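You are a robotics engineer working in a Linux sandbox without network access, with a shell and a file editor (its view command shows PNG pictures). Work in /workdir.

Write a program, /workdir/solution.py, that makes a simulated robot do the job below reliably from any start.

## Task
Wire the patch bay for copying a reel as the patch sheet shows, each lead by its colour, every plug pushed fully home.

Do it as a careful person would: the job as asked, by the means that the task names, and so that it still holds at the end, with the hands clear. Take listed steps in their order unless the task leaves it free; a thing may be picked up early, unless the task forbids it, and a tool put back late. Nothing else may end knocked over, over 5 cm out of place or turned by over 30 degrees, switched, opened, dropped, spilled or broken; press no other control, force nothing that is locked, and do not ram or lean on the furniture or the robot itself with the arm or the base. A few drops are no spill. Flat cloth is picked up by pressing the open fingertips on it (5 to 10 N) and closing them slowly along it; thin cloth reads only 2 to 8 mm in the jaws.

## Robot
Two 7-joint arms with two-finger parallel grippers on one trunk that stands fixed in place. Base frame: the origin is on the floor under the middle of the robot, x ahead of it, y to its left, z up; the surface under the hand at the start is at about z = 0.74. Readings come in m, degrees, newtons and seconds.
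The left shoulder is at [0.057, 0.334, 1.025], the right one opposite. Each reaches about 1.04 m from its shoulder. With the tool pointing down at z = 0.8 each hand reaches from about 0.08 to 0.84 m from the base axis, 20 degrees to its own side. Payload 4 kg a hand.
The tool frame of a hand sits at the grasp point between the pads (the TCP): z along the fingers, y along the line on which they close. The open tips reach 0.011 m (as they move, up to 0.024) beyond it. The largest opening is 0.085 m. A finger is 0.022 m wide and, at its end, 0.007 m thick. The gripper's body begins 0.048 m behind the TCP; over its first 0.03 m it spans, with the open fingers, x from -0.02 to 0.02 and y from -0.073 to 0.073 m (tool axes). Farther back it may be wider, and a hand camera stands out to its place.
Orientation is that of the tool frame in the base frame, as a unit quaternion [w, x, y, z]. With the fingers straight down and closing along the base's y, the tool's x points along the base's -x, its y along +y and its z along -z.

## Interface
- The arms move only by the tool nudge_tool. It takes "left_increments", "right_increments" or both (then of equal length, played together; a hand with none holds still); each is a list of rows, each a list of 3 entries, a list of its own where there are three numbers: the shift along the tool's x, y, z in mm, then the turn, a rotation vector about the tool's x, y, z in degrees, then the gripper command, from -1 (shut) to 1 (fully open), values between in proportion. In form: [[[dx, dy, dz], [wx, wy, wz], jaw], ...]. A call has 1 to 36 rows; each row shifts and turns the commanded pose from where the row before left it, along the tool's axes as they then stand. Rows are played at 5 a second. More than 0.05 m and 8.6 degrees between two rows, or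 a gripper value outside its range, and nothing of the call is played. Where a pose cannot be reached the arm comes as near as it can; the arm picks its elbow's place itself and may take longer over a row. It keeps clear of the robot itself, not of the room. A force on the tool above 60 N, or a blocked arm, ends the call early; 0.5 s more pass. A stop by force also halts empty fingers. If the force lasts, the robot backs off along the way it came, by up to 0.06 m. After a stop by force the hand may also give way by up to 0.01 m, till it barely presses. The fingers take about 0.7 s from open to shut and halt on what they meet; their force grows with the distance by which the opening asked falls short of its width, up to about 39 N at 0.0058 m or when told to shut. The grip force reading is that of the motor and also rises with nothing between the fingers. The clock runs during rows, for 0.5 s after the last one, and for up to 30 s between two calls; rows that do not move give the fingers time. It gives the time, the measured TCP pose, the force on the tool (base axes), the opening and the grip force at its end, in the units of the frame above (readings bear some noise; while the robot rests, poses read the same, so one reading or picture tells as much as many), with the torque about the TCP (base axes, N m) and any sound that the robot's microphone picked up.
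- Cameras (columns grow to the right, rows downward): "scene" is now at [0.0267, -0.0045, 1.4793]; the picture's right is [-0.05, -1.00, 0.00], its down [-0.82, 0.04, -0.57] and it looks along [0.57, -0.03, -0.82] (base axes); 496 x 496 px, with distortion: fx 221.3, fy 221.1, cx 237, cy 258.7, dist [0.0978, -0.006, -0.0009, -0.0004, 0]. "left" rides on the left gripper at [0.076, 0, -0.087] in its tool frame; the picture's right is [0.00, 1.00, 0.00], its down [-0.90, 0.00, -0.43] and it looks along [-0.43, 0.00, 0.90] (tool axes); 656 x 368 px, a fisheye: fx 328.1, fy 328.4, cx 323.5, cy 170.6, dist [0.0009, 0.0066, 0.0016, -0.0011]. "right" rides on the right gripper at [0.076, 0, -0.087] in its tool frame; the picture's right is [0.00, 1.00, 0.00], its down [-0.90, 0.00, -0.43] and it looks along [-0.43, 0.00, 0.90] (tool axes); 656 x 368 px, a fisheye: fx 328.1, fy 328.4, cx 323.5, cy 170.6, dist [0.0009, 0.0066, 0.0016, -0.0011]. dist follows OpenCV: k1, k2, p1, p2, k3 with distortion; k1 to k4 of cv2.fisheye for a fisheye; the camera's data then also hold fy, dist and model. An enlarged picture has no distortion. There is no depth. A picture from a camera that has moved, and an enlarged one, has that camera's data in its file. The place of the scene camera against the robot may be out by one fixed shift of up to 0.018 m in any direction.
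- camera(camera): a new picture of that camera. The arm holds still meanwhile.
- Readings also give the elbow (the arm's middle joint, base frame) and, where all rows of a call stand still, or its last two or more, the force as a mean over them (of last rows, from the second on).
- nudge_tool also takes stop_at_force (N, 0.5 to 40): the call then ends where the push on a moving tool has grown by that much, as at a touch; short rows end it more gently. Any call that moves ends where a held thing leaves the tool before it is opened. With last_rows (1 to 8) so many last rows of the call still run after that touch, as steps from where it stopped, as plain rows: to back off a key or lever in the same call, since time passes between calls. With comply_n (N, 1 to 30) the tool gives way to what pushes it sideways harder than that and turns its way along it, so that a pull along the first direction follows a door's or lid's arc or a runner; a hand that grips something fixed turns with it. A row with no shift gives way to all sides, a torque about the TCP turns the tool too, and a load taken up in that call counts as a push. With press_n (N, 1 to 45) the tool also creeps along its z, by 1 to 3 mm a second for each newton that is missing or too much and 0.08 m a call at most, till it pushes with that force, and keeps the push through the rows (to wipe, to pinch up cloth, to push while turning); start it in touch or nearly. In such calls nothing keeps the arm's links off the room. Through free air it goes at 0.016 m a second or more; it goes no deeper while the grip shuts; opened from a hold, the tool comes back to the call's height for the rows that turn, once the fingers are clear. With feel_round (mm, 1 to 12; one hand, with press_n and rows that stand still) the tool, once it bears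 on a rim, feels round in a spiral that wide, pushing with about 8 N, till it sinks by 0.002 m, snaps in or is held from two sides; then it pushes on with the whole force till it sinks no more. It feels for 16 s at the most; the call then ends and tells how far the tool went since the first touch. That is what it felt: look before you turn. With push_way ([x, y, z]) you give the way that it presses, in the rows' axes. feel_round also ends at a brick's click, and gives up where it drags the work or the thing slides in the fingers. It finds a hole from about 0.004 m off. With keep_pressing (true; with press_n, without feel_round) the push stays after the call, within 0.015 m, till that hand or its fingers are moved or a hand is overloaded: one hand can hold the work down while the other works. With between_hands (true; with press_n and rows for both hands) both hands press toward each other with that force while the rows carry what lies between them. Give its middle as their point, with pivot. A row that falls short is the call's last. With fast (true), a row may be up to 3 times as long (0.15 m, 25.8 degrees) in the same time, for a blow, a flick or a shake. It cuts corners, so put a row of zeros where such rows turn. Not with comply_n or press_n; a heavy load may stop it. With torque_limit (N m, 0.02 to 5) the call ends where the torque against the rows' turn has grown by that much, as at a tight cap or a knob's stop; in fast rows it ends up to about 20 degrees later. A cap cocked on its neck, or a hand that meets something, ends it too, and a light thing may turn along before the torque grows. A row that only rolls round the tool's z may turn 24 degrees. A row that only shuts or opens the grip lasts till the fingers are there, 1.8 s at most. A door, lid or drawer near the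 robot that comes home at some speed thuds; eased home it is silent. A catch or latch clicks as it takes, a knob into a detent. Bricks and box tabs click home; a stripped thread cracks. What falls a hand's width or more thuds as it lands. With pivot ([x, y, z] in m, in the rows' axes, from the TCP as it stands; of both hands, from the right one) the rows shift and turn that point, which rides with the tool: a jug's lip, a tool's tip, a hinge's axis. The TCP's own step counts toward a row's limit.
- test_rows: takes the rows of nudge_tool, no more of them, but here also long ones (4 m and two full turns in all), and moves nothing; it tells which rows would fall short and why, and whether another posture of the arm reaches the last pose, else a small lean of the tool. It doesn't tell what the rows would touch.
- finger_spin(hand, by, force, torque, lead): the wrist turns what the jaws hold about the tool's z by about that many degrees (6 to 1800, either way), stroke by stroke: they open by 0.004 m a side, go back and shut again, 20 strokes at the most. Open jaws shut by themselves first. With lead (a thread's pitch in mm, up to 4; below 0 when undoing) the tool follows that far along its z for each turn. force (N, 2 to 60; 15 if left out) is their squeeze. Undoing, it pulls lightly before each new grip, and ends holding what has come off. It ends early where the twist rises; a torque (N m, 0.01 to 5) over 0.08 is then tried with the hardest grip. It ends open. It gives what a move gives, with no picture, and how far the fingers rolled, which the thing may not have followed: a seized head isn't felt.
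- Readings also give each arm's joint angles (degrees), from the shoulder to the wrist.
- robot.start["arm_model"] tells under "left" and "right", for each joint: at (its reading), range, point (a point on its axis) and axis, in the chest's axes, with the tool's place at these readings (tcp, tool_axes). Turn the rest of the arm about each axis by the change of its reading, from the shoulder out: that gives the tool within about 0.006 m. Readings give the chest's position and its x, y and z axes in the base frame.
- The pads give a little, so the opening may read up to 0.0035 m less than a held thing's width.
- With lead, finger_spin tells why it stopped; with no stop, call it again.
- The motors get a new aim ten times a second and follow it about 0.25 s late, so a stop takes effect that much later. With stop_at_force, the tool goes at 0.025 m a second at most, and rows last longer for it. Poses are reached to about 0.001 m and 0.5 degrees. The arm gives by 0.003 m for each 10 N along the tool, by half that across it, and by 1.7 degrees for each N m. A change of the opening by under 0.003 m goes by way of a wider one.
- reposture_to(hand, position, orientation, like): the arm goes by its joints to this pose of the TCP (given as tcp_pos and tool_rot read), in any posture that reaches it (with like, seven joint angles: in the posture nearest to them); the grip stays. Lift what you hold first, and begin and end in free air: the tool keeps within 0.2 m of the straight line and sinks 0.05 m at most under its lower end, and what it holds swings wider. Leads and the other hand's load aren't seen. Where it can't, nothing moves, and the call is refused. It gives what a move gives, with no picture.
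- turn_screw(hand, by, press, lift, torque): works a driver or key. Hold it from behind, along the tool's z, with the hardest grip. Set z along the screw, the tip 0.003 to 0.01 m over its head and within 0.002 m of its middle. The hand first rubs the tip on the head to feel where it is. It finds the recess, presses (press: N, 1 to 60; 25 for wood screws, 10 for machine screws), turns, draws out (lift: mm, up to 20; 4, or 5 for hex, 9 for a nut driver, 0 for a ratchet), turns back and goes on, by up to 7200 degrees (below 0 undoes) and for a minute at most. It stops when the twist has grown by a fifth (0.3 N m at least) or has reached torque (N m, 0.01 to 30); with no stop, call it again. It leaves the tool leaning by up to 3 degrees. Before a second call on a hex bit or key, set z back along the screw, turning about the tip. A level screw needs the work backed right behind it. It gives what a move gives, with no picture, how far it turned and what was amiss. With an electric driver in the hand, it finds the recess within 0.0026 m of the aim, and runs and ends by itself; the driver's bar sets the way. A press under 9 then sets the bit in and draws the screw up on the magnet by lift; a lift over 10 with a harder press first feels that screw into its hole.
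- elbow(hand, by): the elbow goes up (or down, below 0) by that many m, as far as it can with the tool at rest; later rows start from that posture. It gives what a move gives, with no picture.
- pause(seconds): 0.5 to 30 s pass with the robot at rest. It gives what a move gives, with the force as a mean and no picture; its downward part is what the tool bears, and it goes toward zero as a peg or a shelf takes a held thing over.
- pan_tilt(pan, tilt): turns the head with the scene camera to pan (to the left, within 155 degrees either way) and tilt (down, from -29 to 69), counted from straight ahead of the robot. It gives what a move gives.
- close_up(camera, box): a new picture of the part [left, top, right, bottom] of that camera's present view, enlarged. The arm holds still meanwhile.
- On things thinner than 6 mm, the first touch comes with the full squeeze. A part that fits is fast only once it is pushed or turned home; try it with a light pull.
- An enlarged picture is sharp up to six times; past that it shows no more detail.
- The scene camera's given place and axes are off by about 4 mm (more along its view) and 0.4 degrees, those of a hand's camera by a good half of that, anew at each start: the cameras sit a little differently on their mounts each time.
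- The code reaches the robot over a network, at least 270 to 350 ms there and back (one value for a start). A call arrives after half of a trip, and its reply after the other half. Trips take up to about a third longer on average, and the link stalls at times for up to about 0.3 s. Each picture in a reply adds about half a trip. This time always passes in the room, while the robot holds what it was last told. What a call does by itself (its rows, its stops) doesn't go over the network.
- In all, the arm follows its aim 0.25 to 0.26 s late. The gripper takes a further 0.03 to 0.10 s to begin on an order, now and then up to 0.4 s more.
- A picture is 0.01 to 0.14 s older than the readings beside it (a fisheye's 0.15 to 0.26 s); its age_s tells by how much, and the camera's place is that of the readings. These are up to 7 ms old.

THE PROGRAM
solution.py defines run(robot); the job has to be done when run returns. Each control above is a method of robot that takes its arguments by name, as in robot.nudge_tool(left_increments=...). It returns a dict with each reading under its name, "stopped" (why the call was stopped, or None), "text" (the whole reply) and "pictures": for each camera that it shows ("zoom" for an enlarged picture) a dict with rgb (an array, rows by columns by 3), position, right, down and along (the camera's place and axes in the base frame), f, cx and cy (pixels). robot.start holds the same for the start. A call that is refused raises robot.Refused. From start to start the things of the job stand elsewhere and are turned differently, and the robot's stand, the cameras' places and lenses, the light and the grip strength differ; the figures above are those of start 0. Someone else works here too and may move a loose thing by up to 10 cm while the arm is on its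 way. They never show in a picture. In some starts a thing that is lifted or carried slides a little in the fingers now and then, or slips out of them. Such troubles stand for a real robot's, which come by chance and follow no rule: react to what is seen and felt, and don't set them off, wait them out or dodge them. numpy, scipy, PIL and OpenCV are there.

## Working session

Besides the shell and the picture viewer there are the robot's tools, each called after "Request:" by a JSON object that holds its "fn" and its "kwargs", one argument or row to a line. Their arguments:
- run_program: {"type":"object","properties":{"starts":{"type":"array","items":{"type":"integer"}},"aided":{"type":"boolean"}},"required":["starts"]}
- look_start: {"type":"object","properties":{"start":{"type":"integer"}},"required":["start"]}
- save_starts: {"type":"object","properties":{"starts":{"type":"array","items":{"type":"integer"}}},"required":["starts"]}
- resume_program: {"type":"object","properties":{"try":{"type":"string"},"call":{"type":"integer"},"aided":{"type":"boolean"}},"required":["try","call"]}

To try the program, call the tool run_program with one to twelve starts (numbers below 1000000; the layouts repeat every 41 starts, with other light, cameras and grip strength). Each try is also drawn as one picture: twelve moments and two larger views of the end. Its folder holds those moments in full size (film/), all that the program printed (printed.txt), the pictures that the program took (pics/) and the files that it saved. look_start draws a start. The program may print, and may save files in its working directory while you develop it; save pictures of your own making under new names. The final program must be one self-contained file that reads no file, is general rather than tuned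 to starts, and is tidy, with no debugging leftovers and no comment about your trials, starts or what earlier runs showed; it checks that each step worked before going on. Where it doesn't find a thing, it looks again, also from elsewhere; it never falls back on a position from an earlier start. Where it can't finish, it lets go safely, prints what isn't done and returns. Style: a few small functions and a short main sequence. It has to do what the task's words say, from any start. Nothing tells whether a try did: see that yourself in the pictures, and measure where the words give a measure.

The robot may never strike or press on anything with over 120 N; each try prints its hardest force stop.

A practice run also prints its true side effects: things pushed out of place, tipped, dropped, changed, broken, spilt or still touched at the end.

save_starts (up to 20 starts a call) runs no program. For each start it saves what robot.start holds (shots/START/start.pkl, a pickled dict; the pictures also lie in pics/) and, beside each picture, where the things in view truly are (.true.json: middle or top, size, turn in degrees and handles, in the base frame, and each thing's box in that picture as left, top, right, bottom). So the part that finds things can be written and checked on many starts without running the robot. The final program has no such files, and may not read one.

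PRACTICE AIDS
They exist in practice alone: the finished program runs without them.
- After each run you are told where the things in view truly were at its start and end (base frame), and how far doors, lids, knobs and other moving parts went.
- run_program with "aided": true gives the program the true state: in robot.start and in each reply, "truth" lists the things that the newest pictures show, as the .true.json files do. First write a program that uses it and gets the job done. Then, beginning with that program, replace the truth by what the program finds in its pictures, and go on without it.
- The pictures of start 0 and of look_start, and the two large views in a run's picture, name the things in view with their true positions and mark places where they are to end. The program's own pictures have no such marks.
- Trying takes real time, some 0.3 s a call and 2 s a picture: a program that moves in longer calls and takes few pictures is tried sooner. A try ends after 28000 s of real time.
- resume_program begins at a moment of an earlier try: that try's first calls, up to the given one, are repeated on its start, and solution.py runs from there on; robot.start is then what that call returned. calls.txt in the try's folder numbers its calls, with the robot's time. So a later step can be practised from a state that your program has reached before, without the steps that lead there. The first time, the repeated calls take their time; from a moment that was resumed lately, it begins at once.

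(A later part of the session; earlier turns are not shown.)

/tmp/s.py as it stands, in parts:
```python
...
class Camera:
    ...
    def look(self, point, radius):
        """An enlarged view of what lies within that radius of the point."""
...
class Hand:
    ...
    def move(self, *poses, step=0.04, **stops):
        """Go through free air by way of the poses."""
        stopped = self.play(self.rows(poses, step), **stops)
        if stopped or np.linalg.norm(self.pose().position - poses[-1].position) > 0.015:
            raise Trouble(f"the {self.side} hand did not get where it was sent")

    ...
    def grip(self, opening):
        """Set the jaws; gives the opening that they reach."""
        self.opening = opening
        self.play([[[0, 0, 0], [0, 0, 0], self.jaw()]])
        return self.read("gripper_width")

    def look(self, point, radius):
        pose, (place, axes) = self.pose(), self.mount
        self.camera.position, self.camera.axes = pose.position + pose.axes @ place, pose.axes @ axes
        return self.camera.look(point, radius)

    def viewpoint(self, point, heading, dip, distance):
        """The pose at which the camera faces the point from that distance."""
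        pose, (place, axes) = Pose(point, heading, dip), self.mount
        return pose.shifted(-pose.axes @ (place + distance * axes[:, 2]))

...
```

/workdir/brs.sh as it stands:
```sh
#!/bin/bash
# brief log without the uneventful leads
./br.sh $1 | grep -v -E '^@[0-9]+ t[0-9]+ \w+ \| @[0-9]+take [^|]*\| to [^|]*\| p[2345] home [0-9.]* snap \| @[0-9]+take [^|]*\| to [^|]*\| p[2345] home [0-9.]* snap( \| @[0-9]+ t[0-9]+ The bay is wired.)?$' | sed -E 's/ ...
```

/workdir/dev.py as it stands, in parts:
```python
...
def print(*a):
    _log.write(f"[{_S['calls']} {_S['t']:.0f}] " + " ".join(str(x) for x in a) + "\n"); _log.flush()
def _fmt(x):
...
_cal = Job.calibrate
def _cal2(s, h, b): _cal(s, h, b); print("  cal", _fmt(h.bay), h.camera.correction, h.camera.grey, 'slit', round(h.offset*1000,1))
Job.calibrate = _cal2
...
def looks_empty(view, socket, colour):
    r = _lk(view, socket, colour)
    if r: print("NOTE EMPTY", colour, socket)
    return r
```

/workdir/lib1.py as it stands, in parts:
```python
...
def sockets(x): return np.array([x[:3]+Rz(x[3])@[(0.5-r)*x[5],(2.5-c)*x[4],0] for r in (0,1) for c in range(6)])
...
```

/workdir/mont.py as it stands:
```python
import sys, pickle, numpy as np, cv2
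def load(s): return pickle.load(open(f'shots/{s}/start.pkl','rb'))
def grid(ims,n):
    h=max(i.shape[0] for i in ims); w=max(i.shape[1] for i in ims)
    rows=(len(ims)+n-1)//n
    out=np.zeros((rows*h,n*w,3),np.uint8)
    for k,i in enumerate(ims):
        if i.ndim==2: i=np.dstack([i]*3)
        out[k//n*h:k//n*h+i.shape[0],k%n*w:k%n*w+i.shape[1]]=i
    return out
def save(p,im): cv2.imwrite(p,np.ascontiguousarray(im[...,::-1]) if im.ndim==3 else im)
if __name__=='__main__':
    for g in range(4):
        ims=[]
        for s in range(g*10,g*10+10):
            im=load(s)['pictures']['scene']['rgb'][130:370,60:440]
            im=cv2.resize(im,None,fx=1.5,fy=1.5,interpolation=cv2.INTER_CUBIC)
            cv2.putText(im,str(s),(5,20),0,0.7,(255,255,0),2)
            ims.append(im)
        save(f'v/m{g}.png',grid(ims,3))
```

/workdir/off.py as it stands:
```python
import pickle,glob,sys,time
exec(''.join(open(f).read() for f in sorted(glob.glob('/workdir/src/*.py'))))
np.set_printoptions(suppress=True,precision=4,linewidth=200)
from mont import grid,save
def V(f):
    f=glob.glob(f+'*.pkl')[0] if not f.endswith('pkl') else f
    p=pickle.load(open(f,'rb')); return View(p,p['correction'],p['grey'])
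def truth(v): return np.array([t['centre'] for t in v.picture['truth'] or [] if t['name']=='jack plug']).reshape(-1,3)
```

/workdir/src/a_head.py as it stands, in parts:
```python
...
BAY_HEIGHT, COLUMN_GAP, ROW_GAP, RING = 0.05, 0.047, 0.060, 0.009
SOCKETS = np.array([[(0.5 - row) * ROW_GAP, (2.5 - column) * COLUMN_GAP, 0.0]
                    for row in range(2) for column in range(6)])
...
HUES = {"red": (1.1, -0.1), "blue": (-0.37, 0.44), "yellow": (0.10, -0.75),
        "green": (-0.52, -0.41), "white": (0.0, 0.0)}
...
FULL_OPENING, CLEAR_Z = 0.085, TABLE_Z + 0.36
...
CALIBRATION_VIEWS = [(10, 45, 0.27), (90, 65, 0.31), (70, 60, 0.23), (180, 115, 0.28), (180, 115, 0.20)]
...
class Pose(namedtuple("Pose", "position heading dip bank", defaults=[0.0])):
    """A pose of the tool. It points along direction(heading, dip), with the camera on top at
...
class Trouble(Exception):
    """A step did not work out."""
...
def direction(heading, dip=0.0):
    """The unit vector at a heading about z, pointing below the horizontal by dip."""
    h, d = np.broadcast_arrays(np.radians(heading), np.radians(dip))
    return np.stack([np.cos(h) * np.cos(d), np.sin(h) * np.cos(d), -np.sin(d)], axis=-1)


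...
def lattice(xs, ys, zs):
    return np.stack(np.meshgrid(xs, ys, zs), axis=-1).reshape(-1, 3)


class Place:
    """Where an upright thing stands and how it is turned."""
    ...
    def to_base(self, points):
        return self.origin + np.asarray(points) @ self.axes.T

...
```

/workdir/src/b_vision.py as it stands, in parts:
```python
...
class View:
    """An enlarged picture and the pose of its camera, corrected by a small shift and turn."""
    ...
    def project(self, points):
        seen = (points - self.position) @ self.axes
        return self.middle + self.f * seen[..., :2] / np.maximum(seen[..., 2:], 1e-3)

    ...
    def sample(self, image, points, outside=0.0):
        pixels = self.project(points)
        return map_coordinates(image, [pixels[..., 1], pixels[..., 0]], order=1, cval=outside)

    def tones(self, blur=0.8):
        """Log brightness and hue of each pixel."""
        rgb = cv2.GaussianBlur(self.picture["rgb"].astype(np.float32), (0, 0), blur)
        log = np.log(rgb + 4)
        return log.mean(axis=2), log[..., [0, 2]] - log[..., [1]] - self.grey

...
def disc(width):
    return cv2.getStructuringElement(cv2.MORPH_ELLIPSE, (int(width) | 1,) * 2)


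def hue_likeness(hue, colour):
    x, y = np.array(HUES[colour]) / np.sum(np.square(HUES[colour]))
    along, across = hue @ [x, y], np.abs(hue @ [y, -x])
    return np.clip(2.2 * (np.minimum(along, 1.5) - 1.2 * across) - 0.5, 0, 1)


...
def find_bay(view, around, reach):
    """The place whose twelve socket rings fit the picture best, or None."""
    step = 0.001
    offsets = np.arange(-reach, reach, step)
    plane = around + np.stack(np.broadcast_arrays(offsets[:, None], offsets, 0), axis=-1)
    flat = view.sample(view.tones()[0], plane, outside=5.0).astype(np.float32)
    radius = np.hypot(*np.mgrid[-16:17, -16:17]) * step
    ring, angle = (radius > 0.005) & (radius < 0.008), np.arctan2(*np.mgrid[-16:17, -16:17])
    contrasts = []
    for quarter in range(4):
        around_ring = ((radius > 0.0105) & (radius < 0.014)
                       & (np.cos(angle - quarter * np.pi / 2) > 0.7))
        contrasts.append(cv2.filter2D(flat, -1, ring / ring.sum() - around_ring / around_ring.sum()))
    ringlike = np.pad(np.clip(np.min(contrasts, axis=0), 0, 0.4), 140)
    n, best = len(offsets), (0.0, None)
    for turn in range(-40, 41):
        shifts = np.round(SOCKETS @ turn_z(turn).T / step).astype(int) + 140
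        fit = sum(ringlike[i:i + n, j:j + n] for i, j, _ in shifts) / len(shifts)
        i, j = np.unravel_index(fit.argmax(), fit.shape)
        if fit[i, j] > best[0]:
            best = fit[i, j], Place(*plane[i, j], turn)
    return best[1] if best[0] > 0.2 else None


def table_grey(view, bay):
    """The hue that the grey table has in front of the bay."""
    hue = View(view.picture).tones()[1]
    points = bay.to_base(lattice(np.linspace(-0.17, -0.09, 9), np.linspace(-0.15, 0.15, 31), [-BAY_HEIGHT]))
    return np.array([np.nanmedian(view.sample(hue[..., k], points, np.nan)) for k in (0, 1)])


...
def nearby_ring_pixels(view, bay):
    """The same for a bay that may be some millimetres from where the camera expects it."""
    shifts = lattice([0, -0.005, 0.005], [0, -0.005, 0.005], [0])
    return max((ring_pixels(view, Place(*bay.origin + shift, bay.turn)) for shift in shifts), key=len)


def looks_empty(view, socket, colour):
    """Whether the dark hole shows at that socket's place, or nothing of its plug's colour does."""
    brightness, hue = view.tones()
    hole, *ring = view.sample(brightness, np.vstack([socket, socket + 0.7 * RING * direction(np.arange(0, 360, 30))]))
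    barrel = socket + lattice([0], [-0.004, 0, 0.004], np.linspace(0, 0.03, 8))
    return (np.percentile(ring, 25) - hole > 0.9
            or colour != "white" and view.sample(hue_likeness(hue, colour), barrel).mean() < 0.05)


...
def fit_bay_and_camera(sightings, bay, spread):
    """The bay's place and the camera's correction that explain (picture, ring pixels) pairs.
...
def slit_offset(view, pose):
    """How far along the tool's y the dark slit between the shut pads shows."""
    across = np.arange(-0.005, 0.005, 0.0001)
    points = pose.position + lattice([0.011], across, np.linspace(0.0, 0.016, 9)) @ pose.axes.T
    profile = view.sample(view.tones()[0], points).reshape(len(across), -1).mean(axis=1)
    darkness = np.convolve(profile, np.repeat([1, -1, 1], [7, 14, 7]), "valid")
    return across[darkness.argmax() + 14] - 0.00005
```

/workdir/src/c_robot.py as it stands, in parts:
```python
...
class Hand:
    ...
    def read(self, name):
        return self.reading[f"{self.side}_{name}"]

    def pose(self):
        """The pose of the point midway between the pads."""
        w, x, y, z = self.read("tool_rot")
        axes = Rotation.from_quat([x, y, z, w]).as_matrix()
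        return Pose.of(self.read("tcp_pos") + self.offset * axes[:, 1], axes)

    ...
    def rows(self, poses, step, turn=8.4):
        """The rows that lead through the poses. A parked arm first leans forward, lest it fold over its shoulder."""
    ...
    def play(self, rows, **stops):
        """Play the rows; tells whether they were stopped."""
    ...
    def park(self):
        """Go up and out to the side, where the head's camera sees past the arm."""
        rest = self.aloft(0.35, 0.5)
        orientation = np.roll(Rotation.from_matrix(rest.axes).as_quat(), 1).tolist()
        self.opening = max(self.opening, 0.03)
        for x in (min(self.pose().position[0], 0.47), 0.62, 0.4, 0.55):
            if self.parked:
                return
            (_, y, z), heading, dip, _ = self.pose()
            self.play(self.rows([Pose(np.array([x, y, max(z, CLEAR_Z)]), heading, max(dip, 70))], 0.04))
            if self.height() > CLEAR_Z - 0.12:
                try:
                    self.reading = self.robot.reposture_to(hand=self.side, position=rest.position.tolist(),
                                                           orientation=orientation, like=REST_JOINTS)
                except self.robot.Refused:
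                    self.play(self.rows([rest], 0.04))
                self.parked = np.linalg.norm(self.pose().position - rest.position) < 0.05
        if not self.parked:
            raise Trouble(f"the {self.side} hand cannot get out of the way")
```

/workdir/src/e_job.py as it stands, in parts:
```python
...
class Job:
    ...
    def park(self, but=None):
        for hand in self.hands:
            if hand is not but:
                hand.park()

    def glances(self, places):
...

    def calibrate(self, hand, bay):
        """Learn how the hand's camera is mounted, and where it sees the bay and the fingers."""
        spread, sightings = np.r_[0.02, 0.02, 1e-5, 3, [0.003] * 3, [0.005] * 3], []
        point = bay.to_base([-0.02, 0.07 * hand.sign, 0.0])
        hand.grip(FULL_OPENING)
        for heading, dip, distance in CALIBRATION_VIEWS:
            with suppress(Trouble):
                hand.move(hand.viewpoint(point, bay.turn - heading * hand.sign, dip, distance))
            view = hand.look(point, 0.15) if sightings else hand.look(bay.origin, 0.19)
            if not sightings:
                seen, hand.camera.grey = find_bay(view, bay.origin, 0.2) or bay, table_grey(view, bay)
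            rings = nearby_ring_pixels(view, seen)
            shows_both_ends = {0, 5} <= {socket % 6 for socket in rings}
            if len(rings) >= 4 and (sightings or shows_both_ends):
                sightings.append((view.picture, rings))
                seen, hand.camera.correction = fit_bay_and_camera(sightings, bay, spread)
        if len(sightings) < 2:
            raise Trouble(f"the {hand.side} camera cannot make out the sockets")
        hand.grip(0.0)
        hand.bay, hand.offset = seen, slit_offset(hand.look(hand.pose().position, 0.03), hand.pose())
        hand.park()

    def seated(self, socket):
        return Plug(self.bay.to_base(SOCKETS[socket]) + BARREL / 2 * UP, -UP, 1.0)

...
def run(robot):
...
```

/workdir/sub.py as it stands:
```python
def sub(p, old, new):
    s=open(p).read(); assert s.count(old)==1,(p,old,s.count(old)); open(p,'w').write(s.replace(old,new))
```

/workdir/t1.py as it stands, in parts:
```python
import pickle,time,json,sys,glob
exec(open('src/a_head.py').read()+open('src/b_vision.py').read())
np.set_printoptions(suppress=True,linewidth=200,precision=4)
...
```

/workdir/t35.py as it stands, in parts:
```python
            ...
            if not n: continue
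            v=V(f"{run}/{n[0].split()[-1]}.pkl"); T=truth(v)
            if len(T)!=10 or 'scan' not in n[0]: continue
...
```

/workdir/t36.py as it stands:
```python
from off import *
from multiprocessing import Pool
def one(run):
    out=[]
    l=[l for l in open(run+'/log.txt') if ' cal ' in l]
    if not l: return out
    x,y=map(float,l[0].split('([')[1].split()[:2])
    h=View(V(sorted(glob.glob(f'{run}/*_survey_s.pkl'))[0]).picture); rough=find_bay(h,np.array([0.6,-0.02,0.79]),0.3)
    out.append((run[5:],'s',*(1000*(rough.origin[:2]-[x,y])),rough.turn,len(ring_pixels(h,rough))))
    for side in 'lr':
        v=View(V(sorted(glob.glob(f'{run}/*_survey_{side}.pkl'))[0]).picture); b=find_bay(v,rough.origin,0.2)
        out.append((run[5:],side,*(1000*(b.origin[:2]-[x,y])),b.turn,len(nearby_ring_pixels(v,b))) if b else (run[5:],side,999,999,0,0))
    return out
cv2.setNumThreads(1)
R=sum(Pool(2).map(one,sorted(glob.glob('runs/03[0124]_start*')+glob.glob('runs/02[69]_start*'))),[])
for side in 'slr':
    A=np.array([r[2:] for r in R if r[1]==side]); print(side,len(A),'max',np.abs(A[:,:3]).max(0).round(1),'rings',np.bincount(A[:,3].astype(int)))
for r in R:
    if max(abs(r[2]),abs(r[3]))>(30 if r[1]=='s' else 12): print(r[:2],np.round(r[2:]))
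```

```bash
cd /workdir && ./brs.sh 034_start113 3800
```

```text
034_start113
@49 t90 blue | @56take r h72 t80 | MOVED | @80take r h84 t30 | to 2 h185 | p2 snap | @120take r h-107 t-78 | to 8 h185 | p2 snap
@154 t342 yellow | @161take l h-63 t80 | MOVED | @185take l h-96 t30 | to 3 h175 | p5 snap | @242take l h107 t-78 | to 11 h175 | p2 snap
@446 t993 white | @451take l h-104 t80 | MOVED | @481take l h-104 t30 | to 7 h180 | p2 snap | EMPTY green [ 0.5853 -0.0614 0.79 ]
@515 t1164 green | replug | @535 {'heard': 'pop'} None | @536 {} stopped in row 35 (left hand): force | @536 t1239 FORCE left [2.3, -1.1, -4.0] [0.3869, 0.0528, 1.182] | @536 t1239 SHORT left ([0.3864 0.0528 1.182 ] h-85 d30) for ([0.386 0.0533 1.239 ] h-85 d30) [ -64 35 -102 108 | put_down | @537 {'heard': 'thud'} stopped in row 21 (left hand): the held thing left the tool | @539 {} stopped in row 1 (left hand): the held thing left the tool | @539 t1246 SHORT left ([0.3853 0.0547 1.2217] h-85 d30) for ([0.4009 0.2336 0.7943] h-100 d40) [ -67 32 -105 10 | @548 t1309 !! the left hand did not get where it was sent
@554 t1315 white | replug | @578 {'heard': 'pop'} None | to 7 h175 | p2 snap | @615take r h-139 t-78 b-7 | to 5 h258 | p2 snap
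@647 t1557 green | @654take l h176 t80 a0.035 | MOVED | search | @694take l h175 t80 | MOVED | @718take l h173 t80 a-0.031 | MOVED | @742take l h-178 d-25 t105 a0.035 | @751 t1794 !! the left hand has no clean grip on the green plug | @764take l h-178 t80 a0.035 b-7 | put_down | @774 {} stopped in row 13 (left hand): force | @774 t1847 FORCE left [2.3, -4.3, -0.7] [0.3939, 0.2362, 0.8854] | @774 t1847 SHORT left ([0.3934 0.2365 0.8854] h-124 d87) for ([0.3926 0.2182 0.7917] h-100 d90) [-25 30 -54 115 | @777 t1863 !! moved | @790take l h-162 t80 | put_down | @800 {} stopped in row 8 (left hand): force | @800 t1911 FORCE left [1.7, -4.2, -1.2] [0.42, 0.2679, 0.9169] | @800 t1911 SHORT left ([0.4196 0.2683 0.9169] h-140 d83) for ([0.3822 0.3064 0.7966] h-80 d90) [-37 34 -62 107 | @804 t1934 !! moved | @817take l h-144 t80 | put_down | @825 {} stopped in row 7 (left hand): force | @825 t1981 FORCE left [1.6, -3.7, -2.4] [0.4067, 0.2549, 0.9167] | @825 t1981 SHORT left ([0.4063 0.2552 0.9167] h-126 d83) for ([0.3821 0.3071 0.7964] h-80 d90) [-36 30 -60 111 | @829 t2005 !! moved | @830 {'heard': 'thud'} None | @842take l h-119 t30 | to 4 h185 | @850 {'heard': 'thud'} stopped in row 30 (left hand): the held thing left the tool | @850 t2047 SHORT left ([0.3815 0.1383 1.1927] h-89 d30) for ([ 0.386 -0.0625 0.9438] h185 d120) [-77 32 -96 103 | @852 t2055 !! the left hand did not get where it was sent | @871take l h-178 t80 | put_down | @881 {} stopped in row 11 (left hand): force | @881 t2122 FORCE left [2.0, -4.6, -1.0] [0.4072, 0.2602, 0.9042] | @881 t2122 SHORT left ([0.4068 0.2606 0.9042] h-135 d84) for ([0.3822 0.3064 0.7961] h-80 d90) [-36 33 -62 112 | @884 {'heard': 'thud'} None | @884 t2139 !! moved | @903take l h-125 d-22 t102 | put_down | @913 {} stopped in row 9 (left hand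): force | @913 t2206 FORCE left [3.1, -3.9, -1.0] [0.3625, 0.2153, 0.9044] | @913 t2206 SHORT left ([0.362 0.2154 0.9044] h-106 d94) for ([0.3836 0.2822 0.7933] h-80 d112) [-14 20 -48 120 | @917 t2230 !! moved | @936take l h-108 t30 | to 4 h185 | @942 {'heard': 'thud'} stopped in row 29 (left hand): the held thing left the tool | @942 t2287 SHORT left ([0.3864 0.1584 1.1849] h-88 d30) for ([ 0.3862 -0.0625 0.9435] h185 d120) [-78 33 -94 10 | @944 t2296 !! the left hand did not get where it was sent | @963take l h-141 t80 | put_down | @973 {} stopped in row 9 (left hand): force | @973 t2367 FORCE left [1.9, -4.5, -0.1] [0.3983, 0.2479, 0.8958] | @973 t2367 SHORT left ([0.3978 0.2482 0.8958] h-117 d86) for ([0.399 0.2583 0.7966] h-100 d90) [-30 27 -54 116 | @977 t2389 !! moved | @996take l h-137 t80 a-0.031 | @1006 t2450 !! the left hand has no clean grip on the green plug | @1025take l h-138 t80 a0.035 | put_down | @1035 {} stopped in row 9 (left hand): force | @1035 t2520 FORCE left [2.0, -4.3, -0.7] [0.3925, 0.2232, 0.9027] | @1035 t2520 SHORT left ([0.392 0.2234 0.9027] h-115 d84) for ([0.3881 0.2726 0.7903] h-80 d90) [-28 27 -54 115 2 | @1039 t2544 !! moved | @1058take l h-144 t80 a0.035 | put_down | @1068 {} stopped in row 8 (left hand): force | @1068 t2612 FORCE left [1.3, -4.1, -0.6] [0.3987, 0.2447, 0.9112] | @1068 t2612 SHORT left ([0.3982 0.245 0.9112] h-123 d83) for ([0.3881 0.2722 0.7905] h-80 d90) [-34 29 -59 113 2 | @1072 t2638 !! moved | @1091take l h-147 t80 | put_down | @1099 {} stopped in row 7 (left hand): force | @1099 t2702 FORCE left [1.1, -3.7, -1.3] [0.4288, 0.2699, 0.9214] | @1099 t2702 SHORT left ([0.4284 0.2703 0.9214] h-135 d81) for ([0.3821 0.3068 0.7967] h-80 d90) [-37 34 -61 105 | @1103 t2725 !! moved | @1122take l h-140 t80 a-0.031 | @1131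 t2784 !! the left hand has no clean grip on the green plug | @1150take l h-144 d-30 t110 | MOVED | @1182take l h-86 t30 | to 4 h185 | @1190 {'heard': 'thud'} stopped in row 26 (left hand): the h
```

```bash
cd /workdir && grep -n -B3 'NOTE EMPTY' runs/034_start113/log.txt | cut -c1-150; f=$(grep -B2 'NOTE EMPTY' runs/034_start113/log.txt | grep ' pic ' | awk '{print $NF}' | tail -1); python - <<E
from off import *
v=V('runs/034_start113/$f'); print(truth(v)[6:8]); s=np.array([0.5853,-0.0614,0.79])
b,h=v.tones(); hole,*ring=v.sample(b,np.vstack([s,s+0.7*RING*direction(np.arange(0,360,30))])); print(hole,np.round(ring,2))
barrel = s + lattice([0], [-0.004, 0, 0.004], np.linspace(0, 0.03, 8)); print(v.sample(hue_likeness(h,'green'),barrel).mean())
u,w=v.project(s).astype(int); im=v.picture['rgb'][max(w-130,0):w+130,max(u-200,0):u+130]
cv2.imwrite('v/a.png',cv2.resize(im,None,fx=3,fy=3,interpolation=cv2.INTER_CUBIC)[...,::-1])
E
grep -c 'NOTE EMPTY' runs/03[0124]_start*/log.txt runs/029_start*/log.txt | grep -v ':0'
```

```text
345-[508 1149]   grip left 0.026 0.0256 0.0 ([0.5106 0.0798 0.8216] h-180 d121) [0.3, 0.1, 0.4] [0.2966, 0.227, 1.3586] [ 25  38 -22 117  90  33  58]
346-[509 1157] > scan []
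347-[512 1164]   pic 110_scan_s
348:[512 1164] NOTE EMPTY green [ 0.5853 -0.0614  0.79  ]
[[ 0.585 -0.061  0.798]
 [ 0.525  0.126  0.798]]
3.4021351 [4.4  4.4  4.39 4.47 4.39 4.33 4.43 3.47 3.3  4.29 4.81 4.81]
0.7080220831003986
runs/034_start113/log.txt:1
runs/034_start85/log.txt:3
```

View /workdir/v/a.png

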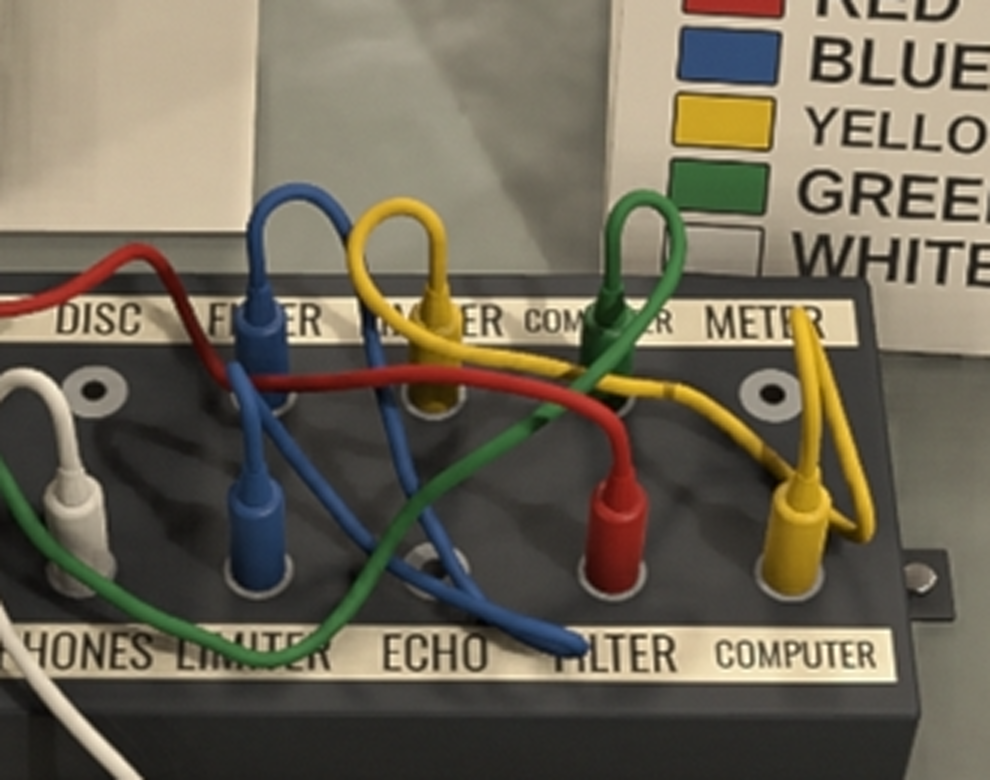

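```bash
cd /workdir && python - <<'E'
from sub import sub
B='src/b_vision.py'; J='src/e_job.py'; C='src/c_robot.py'
sub(B,'''    """The place whose twelve socket rings fit the picture best, or None."""
''','''    """The place whose twelve socket rings fit the picture best, or None. Each ring may be a few
    millimetres off, since the camera's distance is not known exactly."""
''')
sub(B,'''    ringlike = np.pad(np.clip(np.min(contrasts, axis=0), 0, 0.4), 140)
''','''    ringlike = np.clip(np.min(contrasts, axis=0), 0, 0.4)
    ringlike = np.pad(0.2 * ringlike + 0.8 * cv2.dilate(ringlike, disc(9)), 140)
''')
sub(B,'''    """Whether the dark hole shows at that socket's place, or nothing of its plug's colour does."""
    brightness, hue = view.tones()
    hole, *ring = view.sample(brightness, np.vstack([socket, socket + 0.7 * RING * direction(np.arange(0, 360, 30))]))
    barrel = socket + lattice([0], [-0.004, 0, 0.004], np.linspace(0, 0.03, 8))
    return (np.percentile(ring, 25) - hole > 0.9
            or colour != "white" and view.sample(hue_likeness(hue, colour), barrel).mean() < 0.05)
''','''    """Whether the dark hole shows in the socket's grey ring, or nothing of its plug's colour does."""
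    brightness, hue = view.tones()
    ring = socket + 0.7 * RING * direction(np.arange(0, 360, 30))
    grey = view.sample(np.linalg.norm(hue, axis=2), ring) < 0.25
    bright = view.sample(brightness, ring) > view.sample(brightness, socket[None]) + 0.9
    barrel = socket + lattice([0], [-0.004, 0, 0.004], np.linspace(0, 0.03, 8))
    return (np.mean(grey & bright) > 0.7
            or colour != "white" and view.sample(hue_likeness(hue, colour), barrel).mean() < 0.05)
''')
sub(C,'''        for x in (min(self.pose().position[0], 0.47), 0.62, 0.4, 0.55):
            if self.parked:
                return
            (_, y, z), heading, dip, _ = self.pose()
            self.play(self.rows([Pose(np.array([x, y, max(z, CLEAR_Z)]), heading, max(dip, 70))], 0.04))
''','''        for x, least_y in ((min(self.pose().position[0], 0.47), -0.12), (0.62, 0.1), (0.4, 0.1), (0.55, 0.3)):
            if self.parked:
                return
            (_, y, z), heading, dip, _ = self.pose()
            above = np.array([x, self.sign * max(self.sign * y, least_y), max(z, CLEAR_Z)])
            self.play(self.rows([Pose(above, heading, max(dip, 70))], 0.04))
''')
E
python t36.py; cat > t37.py <<'E'
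from off import *
from multiprocessing import Pool
cols=list(HUES); W=dict(red=(0,10),blue=(2,8),yellow=(3,11),green=(4,6),white=(5,7))
def one(run):
    R=[]; L=open(run+'/log.txt').read().splitlines()
    m=[l for l in L if ' cal ' in l][0].split('([')[1].replace(']',' ').replace(')',' ').split(); bay=Place(*map(float,m[:4])); S=bay.to_base(SOCKETS)
    for i,l in enumerate(L):
        if '> scan' in l:
            n=[x for x in L[i:i+12] if ' pic ' in x]
            if not n or 'scan' not in n[0]: continue
            v=V(f"{run}/{n[0].split()[-1]}.pkl"); T=truth(v)
            if len(T)!=10: continue
            t=v.tones(); v.tones=lambda t=t:t; b,h=t; H=np.linalg.norm(h,axis=2)
            for c in W:
                lk=hue_likeness(h,c) if c!='white' else None
                for k in W[c]:
                    full=(np.linalg.norm((T-S[k])[:,:2],axis=1).min()<0.003)
                    ring = S[k] + 0.7 * RING * direction(np.arange(0, 360, 30))
                    br=v.sample(b,ring)>v.sample(b,S[k][None])+0.9; g=v.sample(H,ring)<0.25
                    col=1 if lk is None else v.sample(lk,S[k] + lattice([0], [-0.004, 0, 0.004], np.linspace(0, 0.03, 8))).mean()
                    R.append((run[5:]+n[0].split()[-1],c,k,full,br.mean(),(br&g).mean(),col))
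    return R
cv2.setNumThreads(1)
R=sum(Pool(2).map(one,sorted(glob.glob('runs/03[0124]_start*'))),[])
for w in (False,True):
    A=np.array([r[3:] for r in R if (r[1]=='white')==w],float); f=A[:,0]>0
    print('white' if w else 'col',f.sum(),(~f).sum(),'filled max bright',A[f,1].max().round(2),'max grey&bright',np.sort(A[f,2])[-4:].round(2),'min colour',np.sort(A[f,3])[:4].round(2),'empty found',((A[~f,2]>0.7)|(A[~f,3]<0.05)).mean().round(3))
E
python t37.py
```

```text
s 68 max [25.3 16.5  1. ] rings [ 0  0  0  0  0  0  0  0  0  0  0  0 68]
l 68 max [3.8 4.6 1. ] rings [ 0  0  0  0  0  0  0  0  0  0  0  0 68]
r 68 max [5.6 7.1 1. ] rings [ 0  0  0  0  0  0  0  0  0  0  0  2 66]
col 3817 2631 filled max bright 0.83 max grey&bright [0.42 0.42 0.5  0.5 ] min colour [0. 0. 0. 0.] empty found 0.999
white 360 1252 filled max bright 0.33 max grey&bright [0.   0.   0.17 0.33] min colour [1. 1. 1. 1.] empty found 0.854
```

```bash
cd /workdir && python - <<'E'
from sub import sub
J='src/e_job.py'
sub(J,'''        for hand in self.hands:
            self.calibrate(hand, rough)
        self.bay = self.hands[0].bay
''','''        self.bay = self.measure_bay(rough)
''')
s=open(J).read()
a=s.index('    def calibrate(self'); b=s.index('    def seated(self')
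s=s[:a]+'''    def measure_bay(self, rough):
        """The bay's place, once both hands' cameras agree on it."""
        for first in (0, 1, 3):
            views = CALIBRATION_VIEWS[first:] + CALIBRATION_VIEWS[:first]
            if all(self.calibrate(hand, rough, views) for hand in self.hands):
                left, right = (hand.bay.to_base(SOCKETS) for hand in self.hands)
                if np.abs(left - right).max() < 0.004:
                    return self.hands[0].bay
        raise Trouble("the hands' cameras cannot make out the sockets")

    def calibrate(self, hand, bay, views):
        """Learn how the hand's camera is mounted, and where it sees the bay and the fingers;
        tells whether enough of the views showed the sockets."""
        spread, sightings = np.r_[0.02, 0.02, 1e-5, 3, [0.003] * 3, [0.005] * 3], []
        point = bay.to_base([-0.02, 0.07 * hand.sign, 0.0])
        hand.offset, hand.camera.correction = 0.0, np.zeros(6)
        hand.grip(FULL_OPENING)
        for heading, dip, distance in views:
            with suppress(Trouble):
                hand.move(hand.viewpoint(point, bay.turn - heading * hand.sign, dip, distance))
            view = hand.look(point, 0.15) if sightings else hand.look(bay.origin, 0.19)
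            if not sightings:
                seen, hand.camera.grey = find_bay(view, bay.origin, 0.2) or bay, table_grey(view, bay)
            rings = nearby_ring_pixels(view, seen)
            if len(rings) >= (4 if sightings else len(SOCKETS) - 1):
                sightings.append((view.picture, rings))
                seen, hand.camera.correction = fit_bay_and_camera(sightings, bay, spread)
        hand.grip(0.0)
        hand.bay, hand.offset = seen, slit_offset(hand.look(hand.pose().position, 0.03), hand.pose())
        hand.park()
        return len(sightings) >= len(views) - 1

'''+s[b:]
open(J,'w').write(s)
sub('dev.py','''def _cal2(s, h, b): _cal(s, h, b); print("  cal", _fmt(h.bay), h.camera.correction, h.camera.grey, 'slit', round(h.offset*1000,1))''','''def _cal2(s, h, b, v): r = _cal(s, h, b, v); print("  cal", _fmt(h.bay), h.camera.correction, h.camera.grey, 'slit', round(h.offset*1000,1), r); return r''')
sub('dev.py','''    if r: print("NOTE EMPTY", colour, socket)
    return r''','''    if r: print("NOTE EMPTY", colour, socket)
    return r
_sh = stands_high
def stands_high(view, socket, colour):
    r = _sh(view, socket, colour)
    if r: print("NOTE HIGH", colour, socket)
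    return r''')
E
cat > t38.py <<'E'
from off import *
from multiprocessing import Pool
def one(run):
    h=View(V(sorted(glob.glob(f'{run}/*_survey_s.pkl'))[0]).picture); bay=find_bay(h,np.array([0.6,-0.02,0.79]),0.3); out=[]
    for side in 'lr':
        spread, sightings,corr = np.r_[0.02, 0.02, 1e-5, 3, [0.003] * 3, [0.005] * 3], [],np.zeros(6)
        for f in sorted(glob.glob(f'{run}/*_survey_{side}.pkl'))[:5]:
            p=V(f).picture; view=View(p,corr)
            if not sightings: seen=find_bay(view,bay.origin,0.2) or bay
            rings=nearby_ring_pixels(view,seen)
            if len(rings)>=(4 if sightings else 11): sightings.append((p,rings)); seen,corr=fit_bay_and_camera(sightings,bay,spread)
        out.append((seen.to_base(SOCKETS),len(sightings)))
    return run[5:],1000*np.abs(out[0][0]-out[1][0]).max(),out[0][1],out[1][1]
cv2.setNumThreads(1)
R=Pool(2).map(one,sorted(glob.glob('runs/03[0124]_start*')))
print([(r[0],round(r[1],1)) for r in sorted(R,key=lambda r:-r[1])[:4]],np.bincount([r[2] for r in R]+[r[3] for r in R]))
E
python t38.py; sed -i 's/^for w in (False,True):/print(sorted((round(r[6],2),r[0],r[1],r[2]) for r in R if r[3] and "start85" not in r[0])[:6])\nfor w in ():/' t37.py; python t37.py; ./brs.sh 034_start90,034_start82,034_start97,034_start94,034_start88 700
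```

```text
[('034_start66', np.float64(1.6)), ('030_start48', np.float64(1.3)), ('030_start44', np.float64(1.3)), ('034_start90', np.float64(1.1))] [ 0  0  0  0  0 96]
[(np.float64(0.19), '032_start50097_scan_s', 'green', 4), (np.float64(0.19), '032_start55171_scan_s', 'green', 4), (np.float64(0.19), '034_start113194_scan_s', 'green', 4), (np.float64(0.19), '034_start97089_scan_s', 'blue', 8), (np.float64(0.2), '031_start71104_scan_s', 'blue', 8), (np.float64(0.2), '031_start71111_scan_s', 'blue', 8)]
034_start90
@143 t280 blue | @150take r h121 t30 | to 2 h175 | p2 snap | @190take r h-116 t-80 a0.035 | MOVED | @216take r h-163 t-78 | to 8 h185 | p2 snap
@250 t527 green | @255take r h90 t80 a-0.031 | MOVED | @279take r h68 t30 | to 4 h195 | p2 snap | @321take r h-94 t-78 | to 6 h185 | p2 snap
@433 t939 white | @438take l h-98 t30 | to 7 h180 | p2 | p0 | sweep | p2 | sweep | p2 snap | @540take r h93 t-78 | to 5 h258 | p2 snap | @574 t1229 The bay is wired.
034_start82
@371 t816 white | @376take l h-101 t30 b7 | to 7 h180 | p2 snap | @418take r h88 d11 t-78 | to 5 h258 | put_down | p8 @469 t1057 !! the pin does not find its socket | @482take r h-141 t-78 | to 5 h258 | p3 snap | @526 t1170 The bay is wired.
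034_start97
@130 t265 yellow | @137take l h-74 t30 | to 3 h175 | p6 snap | replug | @211 {'heard': 'pop'} None | to 3 h175 | p2 snap | @245take r h-117 t-78 b-7 | to 11 h175 | p2 snap
@275 t605 red | @280take l h-95 t30 | to 0 h175 | p2 snap | @321take l h156 t-78 | to 10 h175 | p2 | p0 | sweep | p2 | sweep | p2 | sweep | p2 snap | @439 {} stopped in row 6 (left hand): force | @441 {} stopped in row 3 (left hand): force
@449 t956 green | @454take r h65 t30 | to 4 h185 | p2 snap | @483 {} stopped in row 6 (right hand): force | @496take r h-101 t-78 | to 6 h185 | p5 snap
034_start94
@49 t96 blue | @54take r h69 t30 | to 2 h185 | p2 snap | @97take r h-112 t-78 | to 8 h185 | p8 snap
@164 t328 yellow | @169take l h-99 t30 | to 3 h175 | p2 snap | @213take l h105 t-80 a0.035 | MOVED | @237take l h129 t-78 | to 11 h175 | p2 snap
@273 t587 red | @278take l h-82 t30 | to 0 h175 | p2 snap | @320take l h149 t-78 | to 10 h175 | p2 | p0 | sweep | p2 snap
@480 t1046 white | @485take l h-66 t30 | to 7 h180 | p2 snap | @530take r h75 t-68 b7 | @534 t1185 !! the white plug has moved | @547take r h76 t-68 b7 | to 5 h258 | p2 snap | @582 t1304 The bay is wired.
034_start88
@49 t78 blue | @56take r h54 t80 | MOVED
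@75 t151 yellow | @82take l h-103 t30 | to 3 h175 | p2 snap | replug | @132 {'heard': 'pop'} None | to 3 h185 | p2 snap | @169take r h-118 t-78 b-7 | to 11 h155 | p3 snap
@206 t465 blue | @211take r h96 t30 | @220 t496 !! the right hand has no clean grip on the blue plug | @231take r h117 t80 a0.035 | MOVED | @255take r h129 t30 | to 2 h175 | p2 snap | @298take r h-165 d13 t-78 | to 8 h185 | p3 snap
@421 t942 green | @426take r h124 t80 | MOVED | @456take r h103 t30 | to 4 h185 | p2 snap | @496take r h-121 t-78 | to 6 h185 | p2 snap
@531 t1190 white | @536take l h-104 t80 | MOVED | @566take l h-108 t30 | to 7 h180 | p2 snap | @609take r h102 t-78 | to 5 h258 | p2 snap | @644 t1453 The bay is wired.
```

```bash
cd /workdir && ./brs.sh 034_start66 1500 | sed -E 's/SHORT[^|]*/SHORT /g; s/FORCE[^|]*/F /g'
```

```text
034_start66
@49 t83 yellow | @54take l h-99 t30 | to 3 h175 | p2 snap | @97take l h94 t-80 a0.035 | MOVED | @121take l h120 t-78 | to 11 h175 | p2 snap
@159 t338 blue | @164take r h74 d10 t70 | MOVED | @188take r h83 t30 | to 2 h175 | p7 snap | @248take r h-123 d12 t-68 a0.035 | @251 t546 !! the blue plug has moved | @262take r h-123 d11 t-69 a0.035 | MOVED | @286take l h128 t-78 | to 8 h175 | p2 snap
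@321 t718 green | @326take r h41 t30 | to 4 h215 | p6 snap | @388take r h-130 d10 t-78 | to 6 h185 | put_down | p11 @446 t973 !! the pin does not find its socket | @457take r h120 d12 t-78 | @460 t1011 !! the green plug has moved | @471take r h120 d12 t-78 | @474 t1051 !! the green plug has moved | @485take r h120 d14 t-78 | @488 t1091 !! the green plug has moved | @499take r h120 d16 t-64 a0.035 | @502 t1132 !! the green plug has moved | @513take r h120 d16 t-64 a-0.031 | @516 t1171 !! the green plug has moved
@606 t1368 white | @611take l h-88 t30 | to 7 h175 | p2 snap | @655take r h95 t-78 | @658 t1498 !! the white plug has moved | @671take r h95 t-78 | @674 t1549 !! the white plug has moved | @685take l h95 t-80 a0.035 | MOVED | @697 t1634 REACH joint 4 | @707take r h-129 d17 t-78 | @713 t1671 F | @715 t1680 !! the right hand has no clean grip on the white plug | @726take r h-128 d14 t-78 | to 5 h258 | put_down | p11 @788 t1837 !! the pin does not find its socket | @801take r h115 t-78 | to 5 h258 | put_down | p11 @862 t2010 !! the pin does not find its socket
@868 t2019 green | @875take l h83 d53 t-78 | @878 t2051 !! the green plug has moved | @889take r h90 d11 t-68 | @892 t2085 !! the green plug has moved | @903take r h90 d13 t-68 | @906 t2124 !! the green plug has moved | @917take r h89 d11 t-78 | @920 t2165 !! the green plug has moved | @931take r h90 d11 t-69 a-0.031 | @934 t2206 !! the green plug has moved | @945take r h89 d13 t-78 | @948 t2247 !! the green plug has moved
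@954 t2262 white | @959take r h-142 d-1 t-78 | to 5 h258 | put_down | p11 @1022 t2410 !! the pin does not find its socket | replug | @1046 {'heard': 'pop'} None | to 7 h175 | p2 | p0 | sweep | p2 | sweep | p2 snap | @1147take r h-105 d8 t-78 | to 5 h258 | @1156 t2711 F | put_down | p11 @1212 t2823 !! the pin does not find its socket | @1223take r h-126 d15 t-78 | to 5 h258 | put_down | p11 @1286 t2988 !! the pin does not find its socket | @1299take r h141 t-68 | to 5 h258 | put_down | p11 @1365 t3163 !! the pin does not find its socket | @1376take r h-87 d14 t-78 | @1384 t3203 !! the right hand has no clean grip on the white plug
@1390 t3210 green | @1395take r h90 d11 t-69 a0.035 | @1398 t3237 !! the green plug has moved | @1409take r h90 d10 t-70 a-0.031 | @1412 t3278 !! the green plug has moved | replug | @1427 t3323 F | @1428 t3324 F | @1429 t3325 F | @1430 t3326 F | @1431 t3327 F | @1433 t3334 F | @1435 t3340 F | @1437 t3346 F | @1439 t3359 !! the plug jams in its socket
@1445 t3370 white | @1450take r h-89 d19 t-78 | @1453 t3394 !! the white plug has moved | @1464take r h-86 d17 t-78 | to 5 h258 | put_down | @1525 {} stopped in row 6 (right hand): the held thing left the tool | p11 @1525 t3520 SHORT | @1530 t3549 !! the pin does not find its socket | replug | @1555 {} stopped in row 3 (right hand): force | @1555 t3618 SHORT | @1557 t3627 !! the right hand did not get where it was sent | replug | @1576 {} stopped in row 2 (left hand): force | @1576 t3675 SHORT | @1578 t3684 !! the left hand did not get where it was sent
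@1584 t3691 green | replug | @1584 t3691 !! no hand reaches socket 4 | replug | @1588 t3691 !! no hand reaches socket 4
@1592 t3691 white | replug | @1605 t3734 F | @1608 t3747 !! the plug jams in its socket
@1614 t3755 green | replug | @1614 t3755 !! no hand reaches socket 4 | replug | @1618 t3755 !! no hand reaches socket 4 | replug | @1622 t3755 !! no hand reaches socket 4 | replug | @1626 t3755 !! no hand reaches socket 4 | replug | @1630 t3755 !! no hand reaches socket 4 | replug | @1634 t3755 !! no hand reaches socket 4
@1638 t3755 white | replug | @1641 t3792 F | @1642 t3793 F | @1643 t3794 F | @1644 t3795 F | @1645 {'heard': 'pop'} None | p2 snap | replug | @1682 {'heard': 'pop'} None | to 7 h175 | p2 snap | @1717take r h103 d12 t-68 a-0.031 | @1720 t3997 !! the white plug has moved | @1726 t4011 Not plugged in: green, white
```

```bash
cd /workdir && cat src/*.py > solution.py && python -m py_compile solution.py && awk 'length>120' solution.py | wc -l; grep -n -E 'open\(|pickle|truth|_S\b' solution.py; rm -rf old34; cp -r src old34; md5sum solution.py
```

```text
0
31c815c10f85f8c8fcb1b0e2df414de7  solution.py
```

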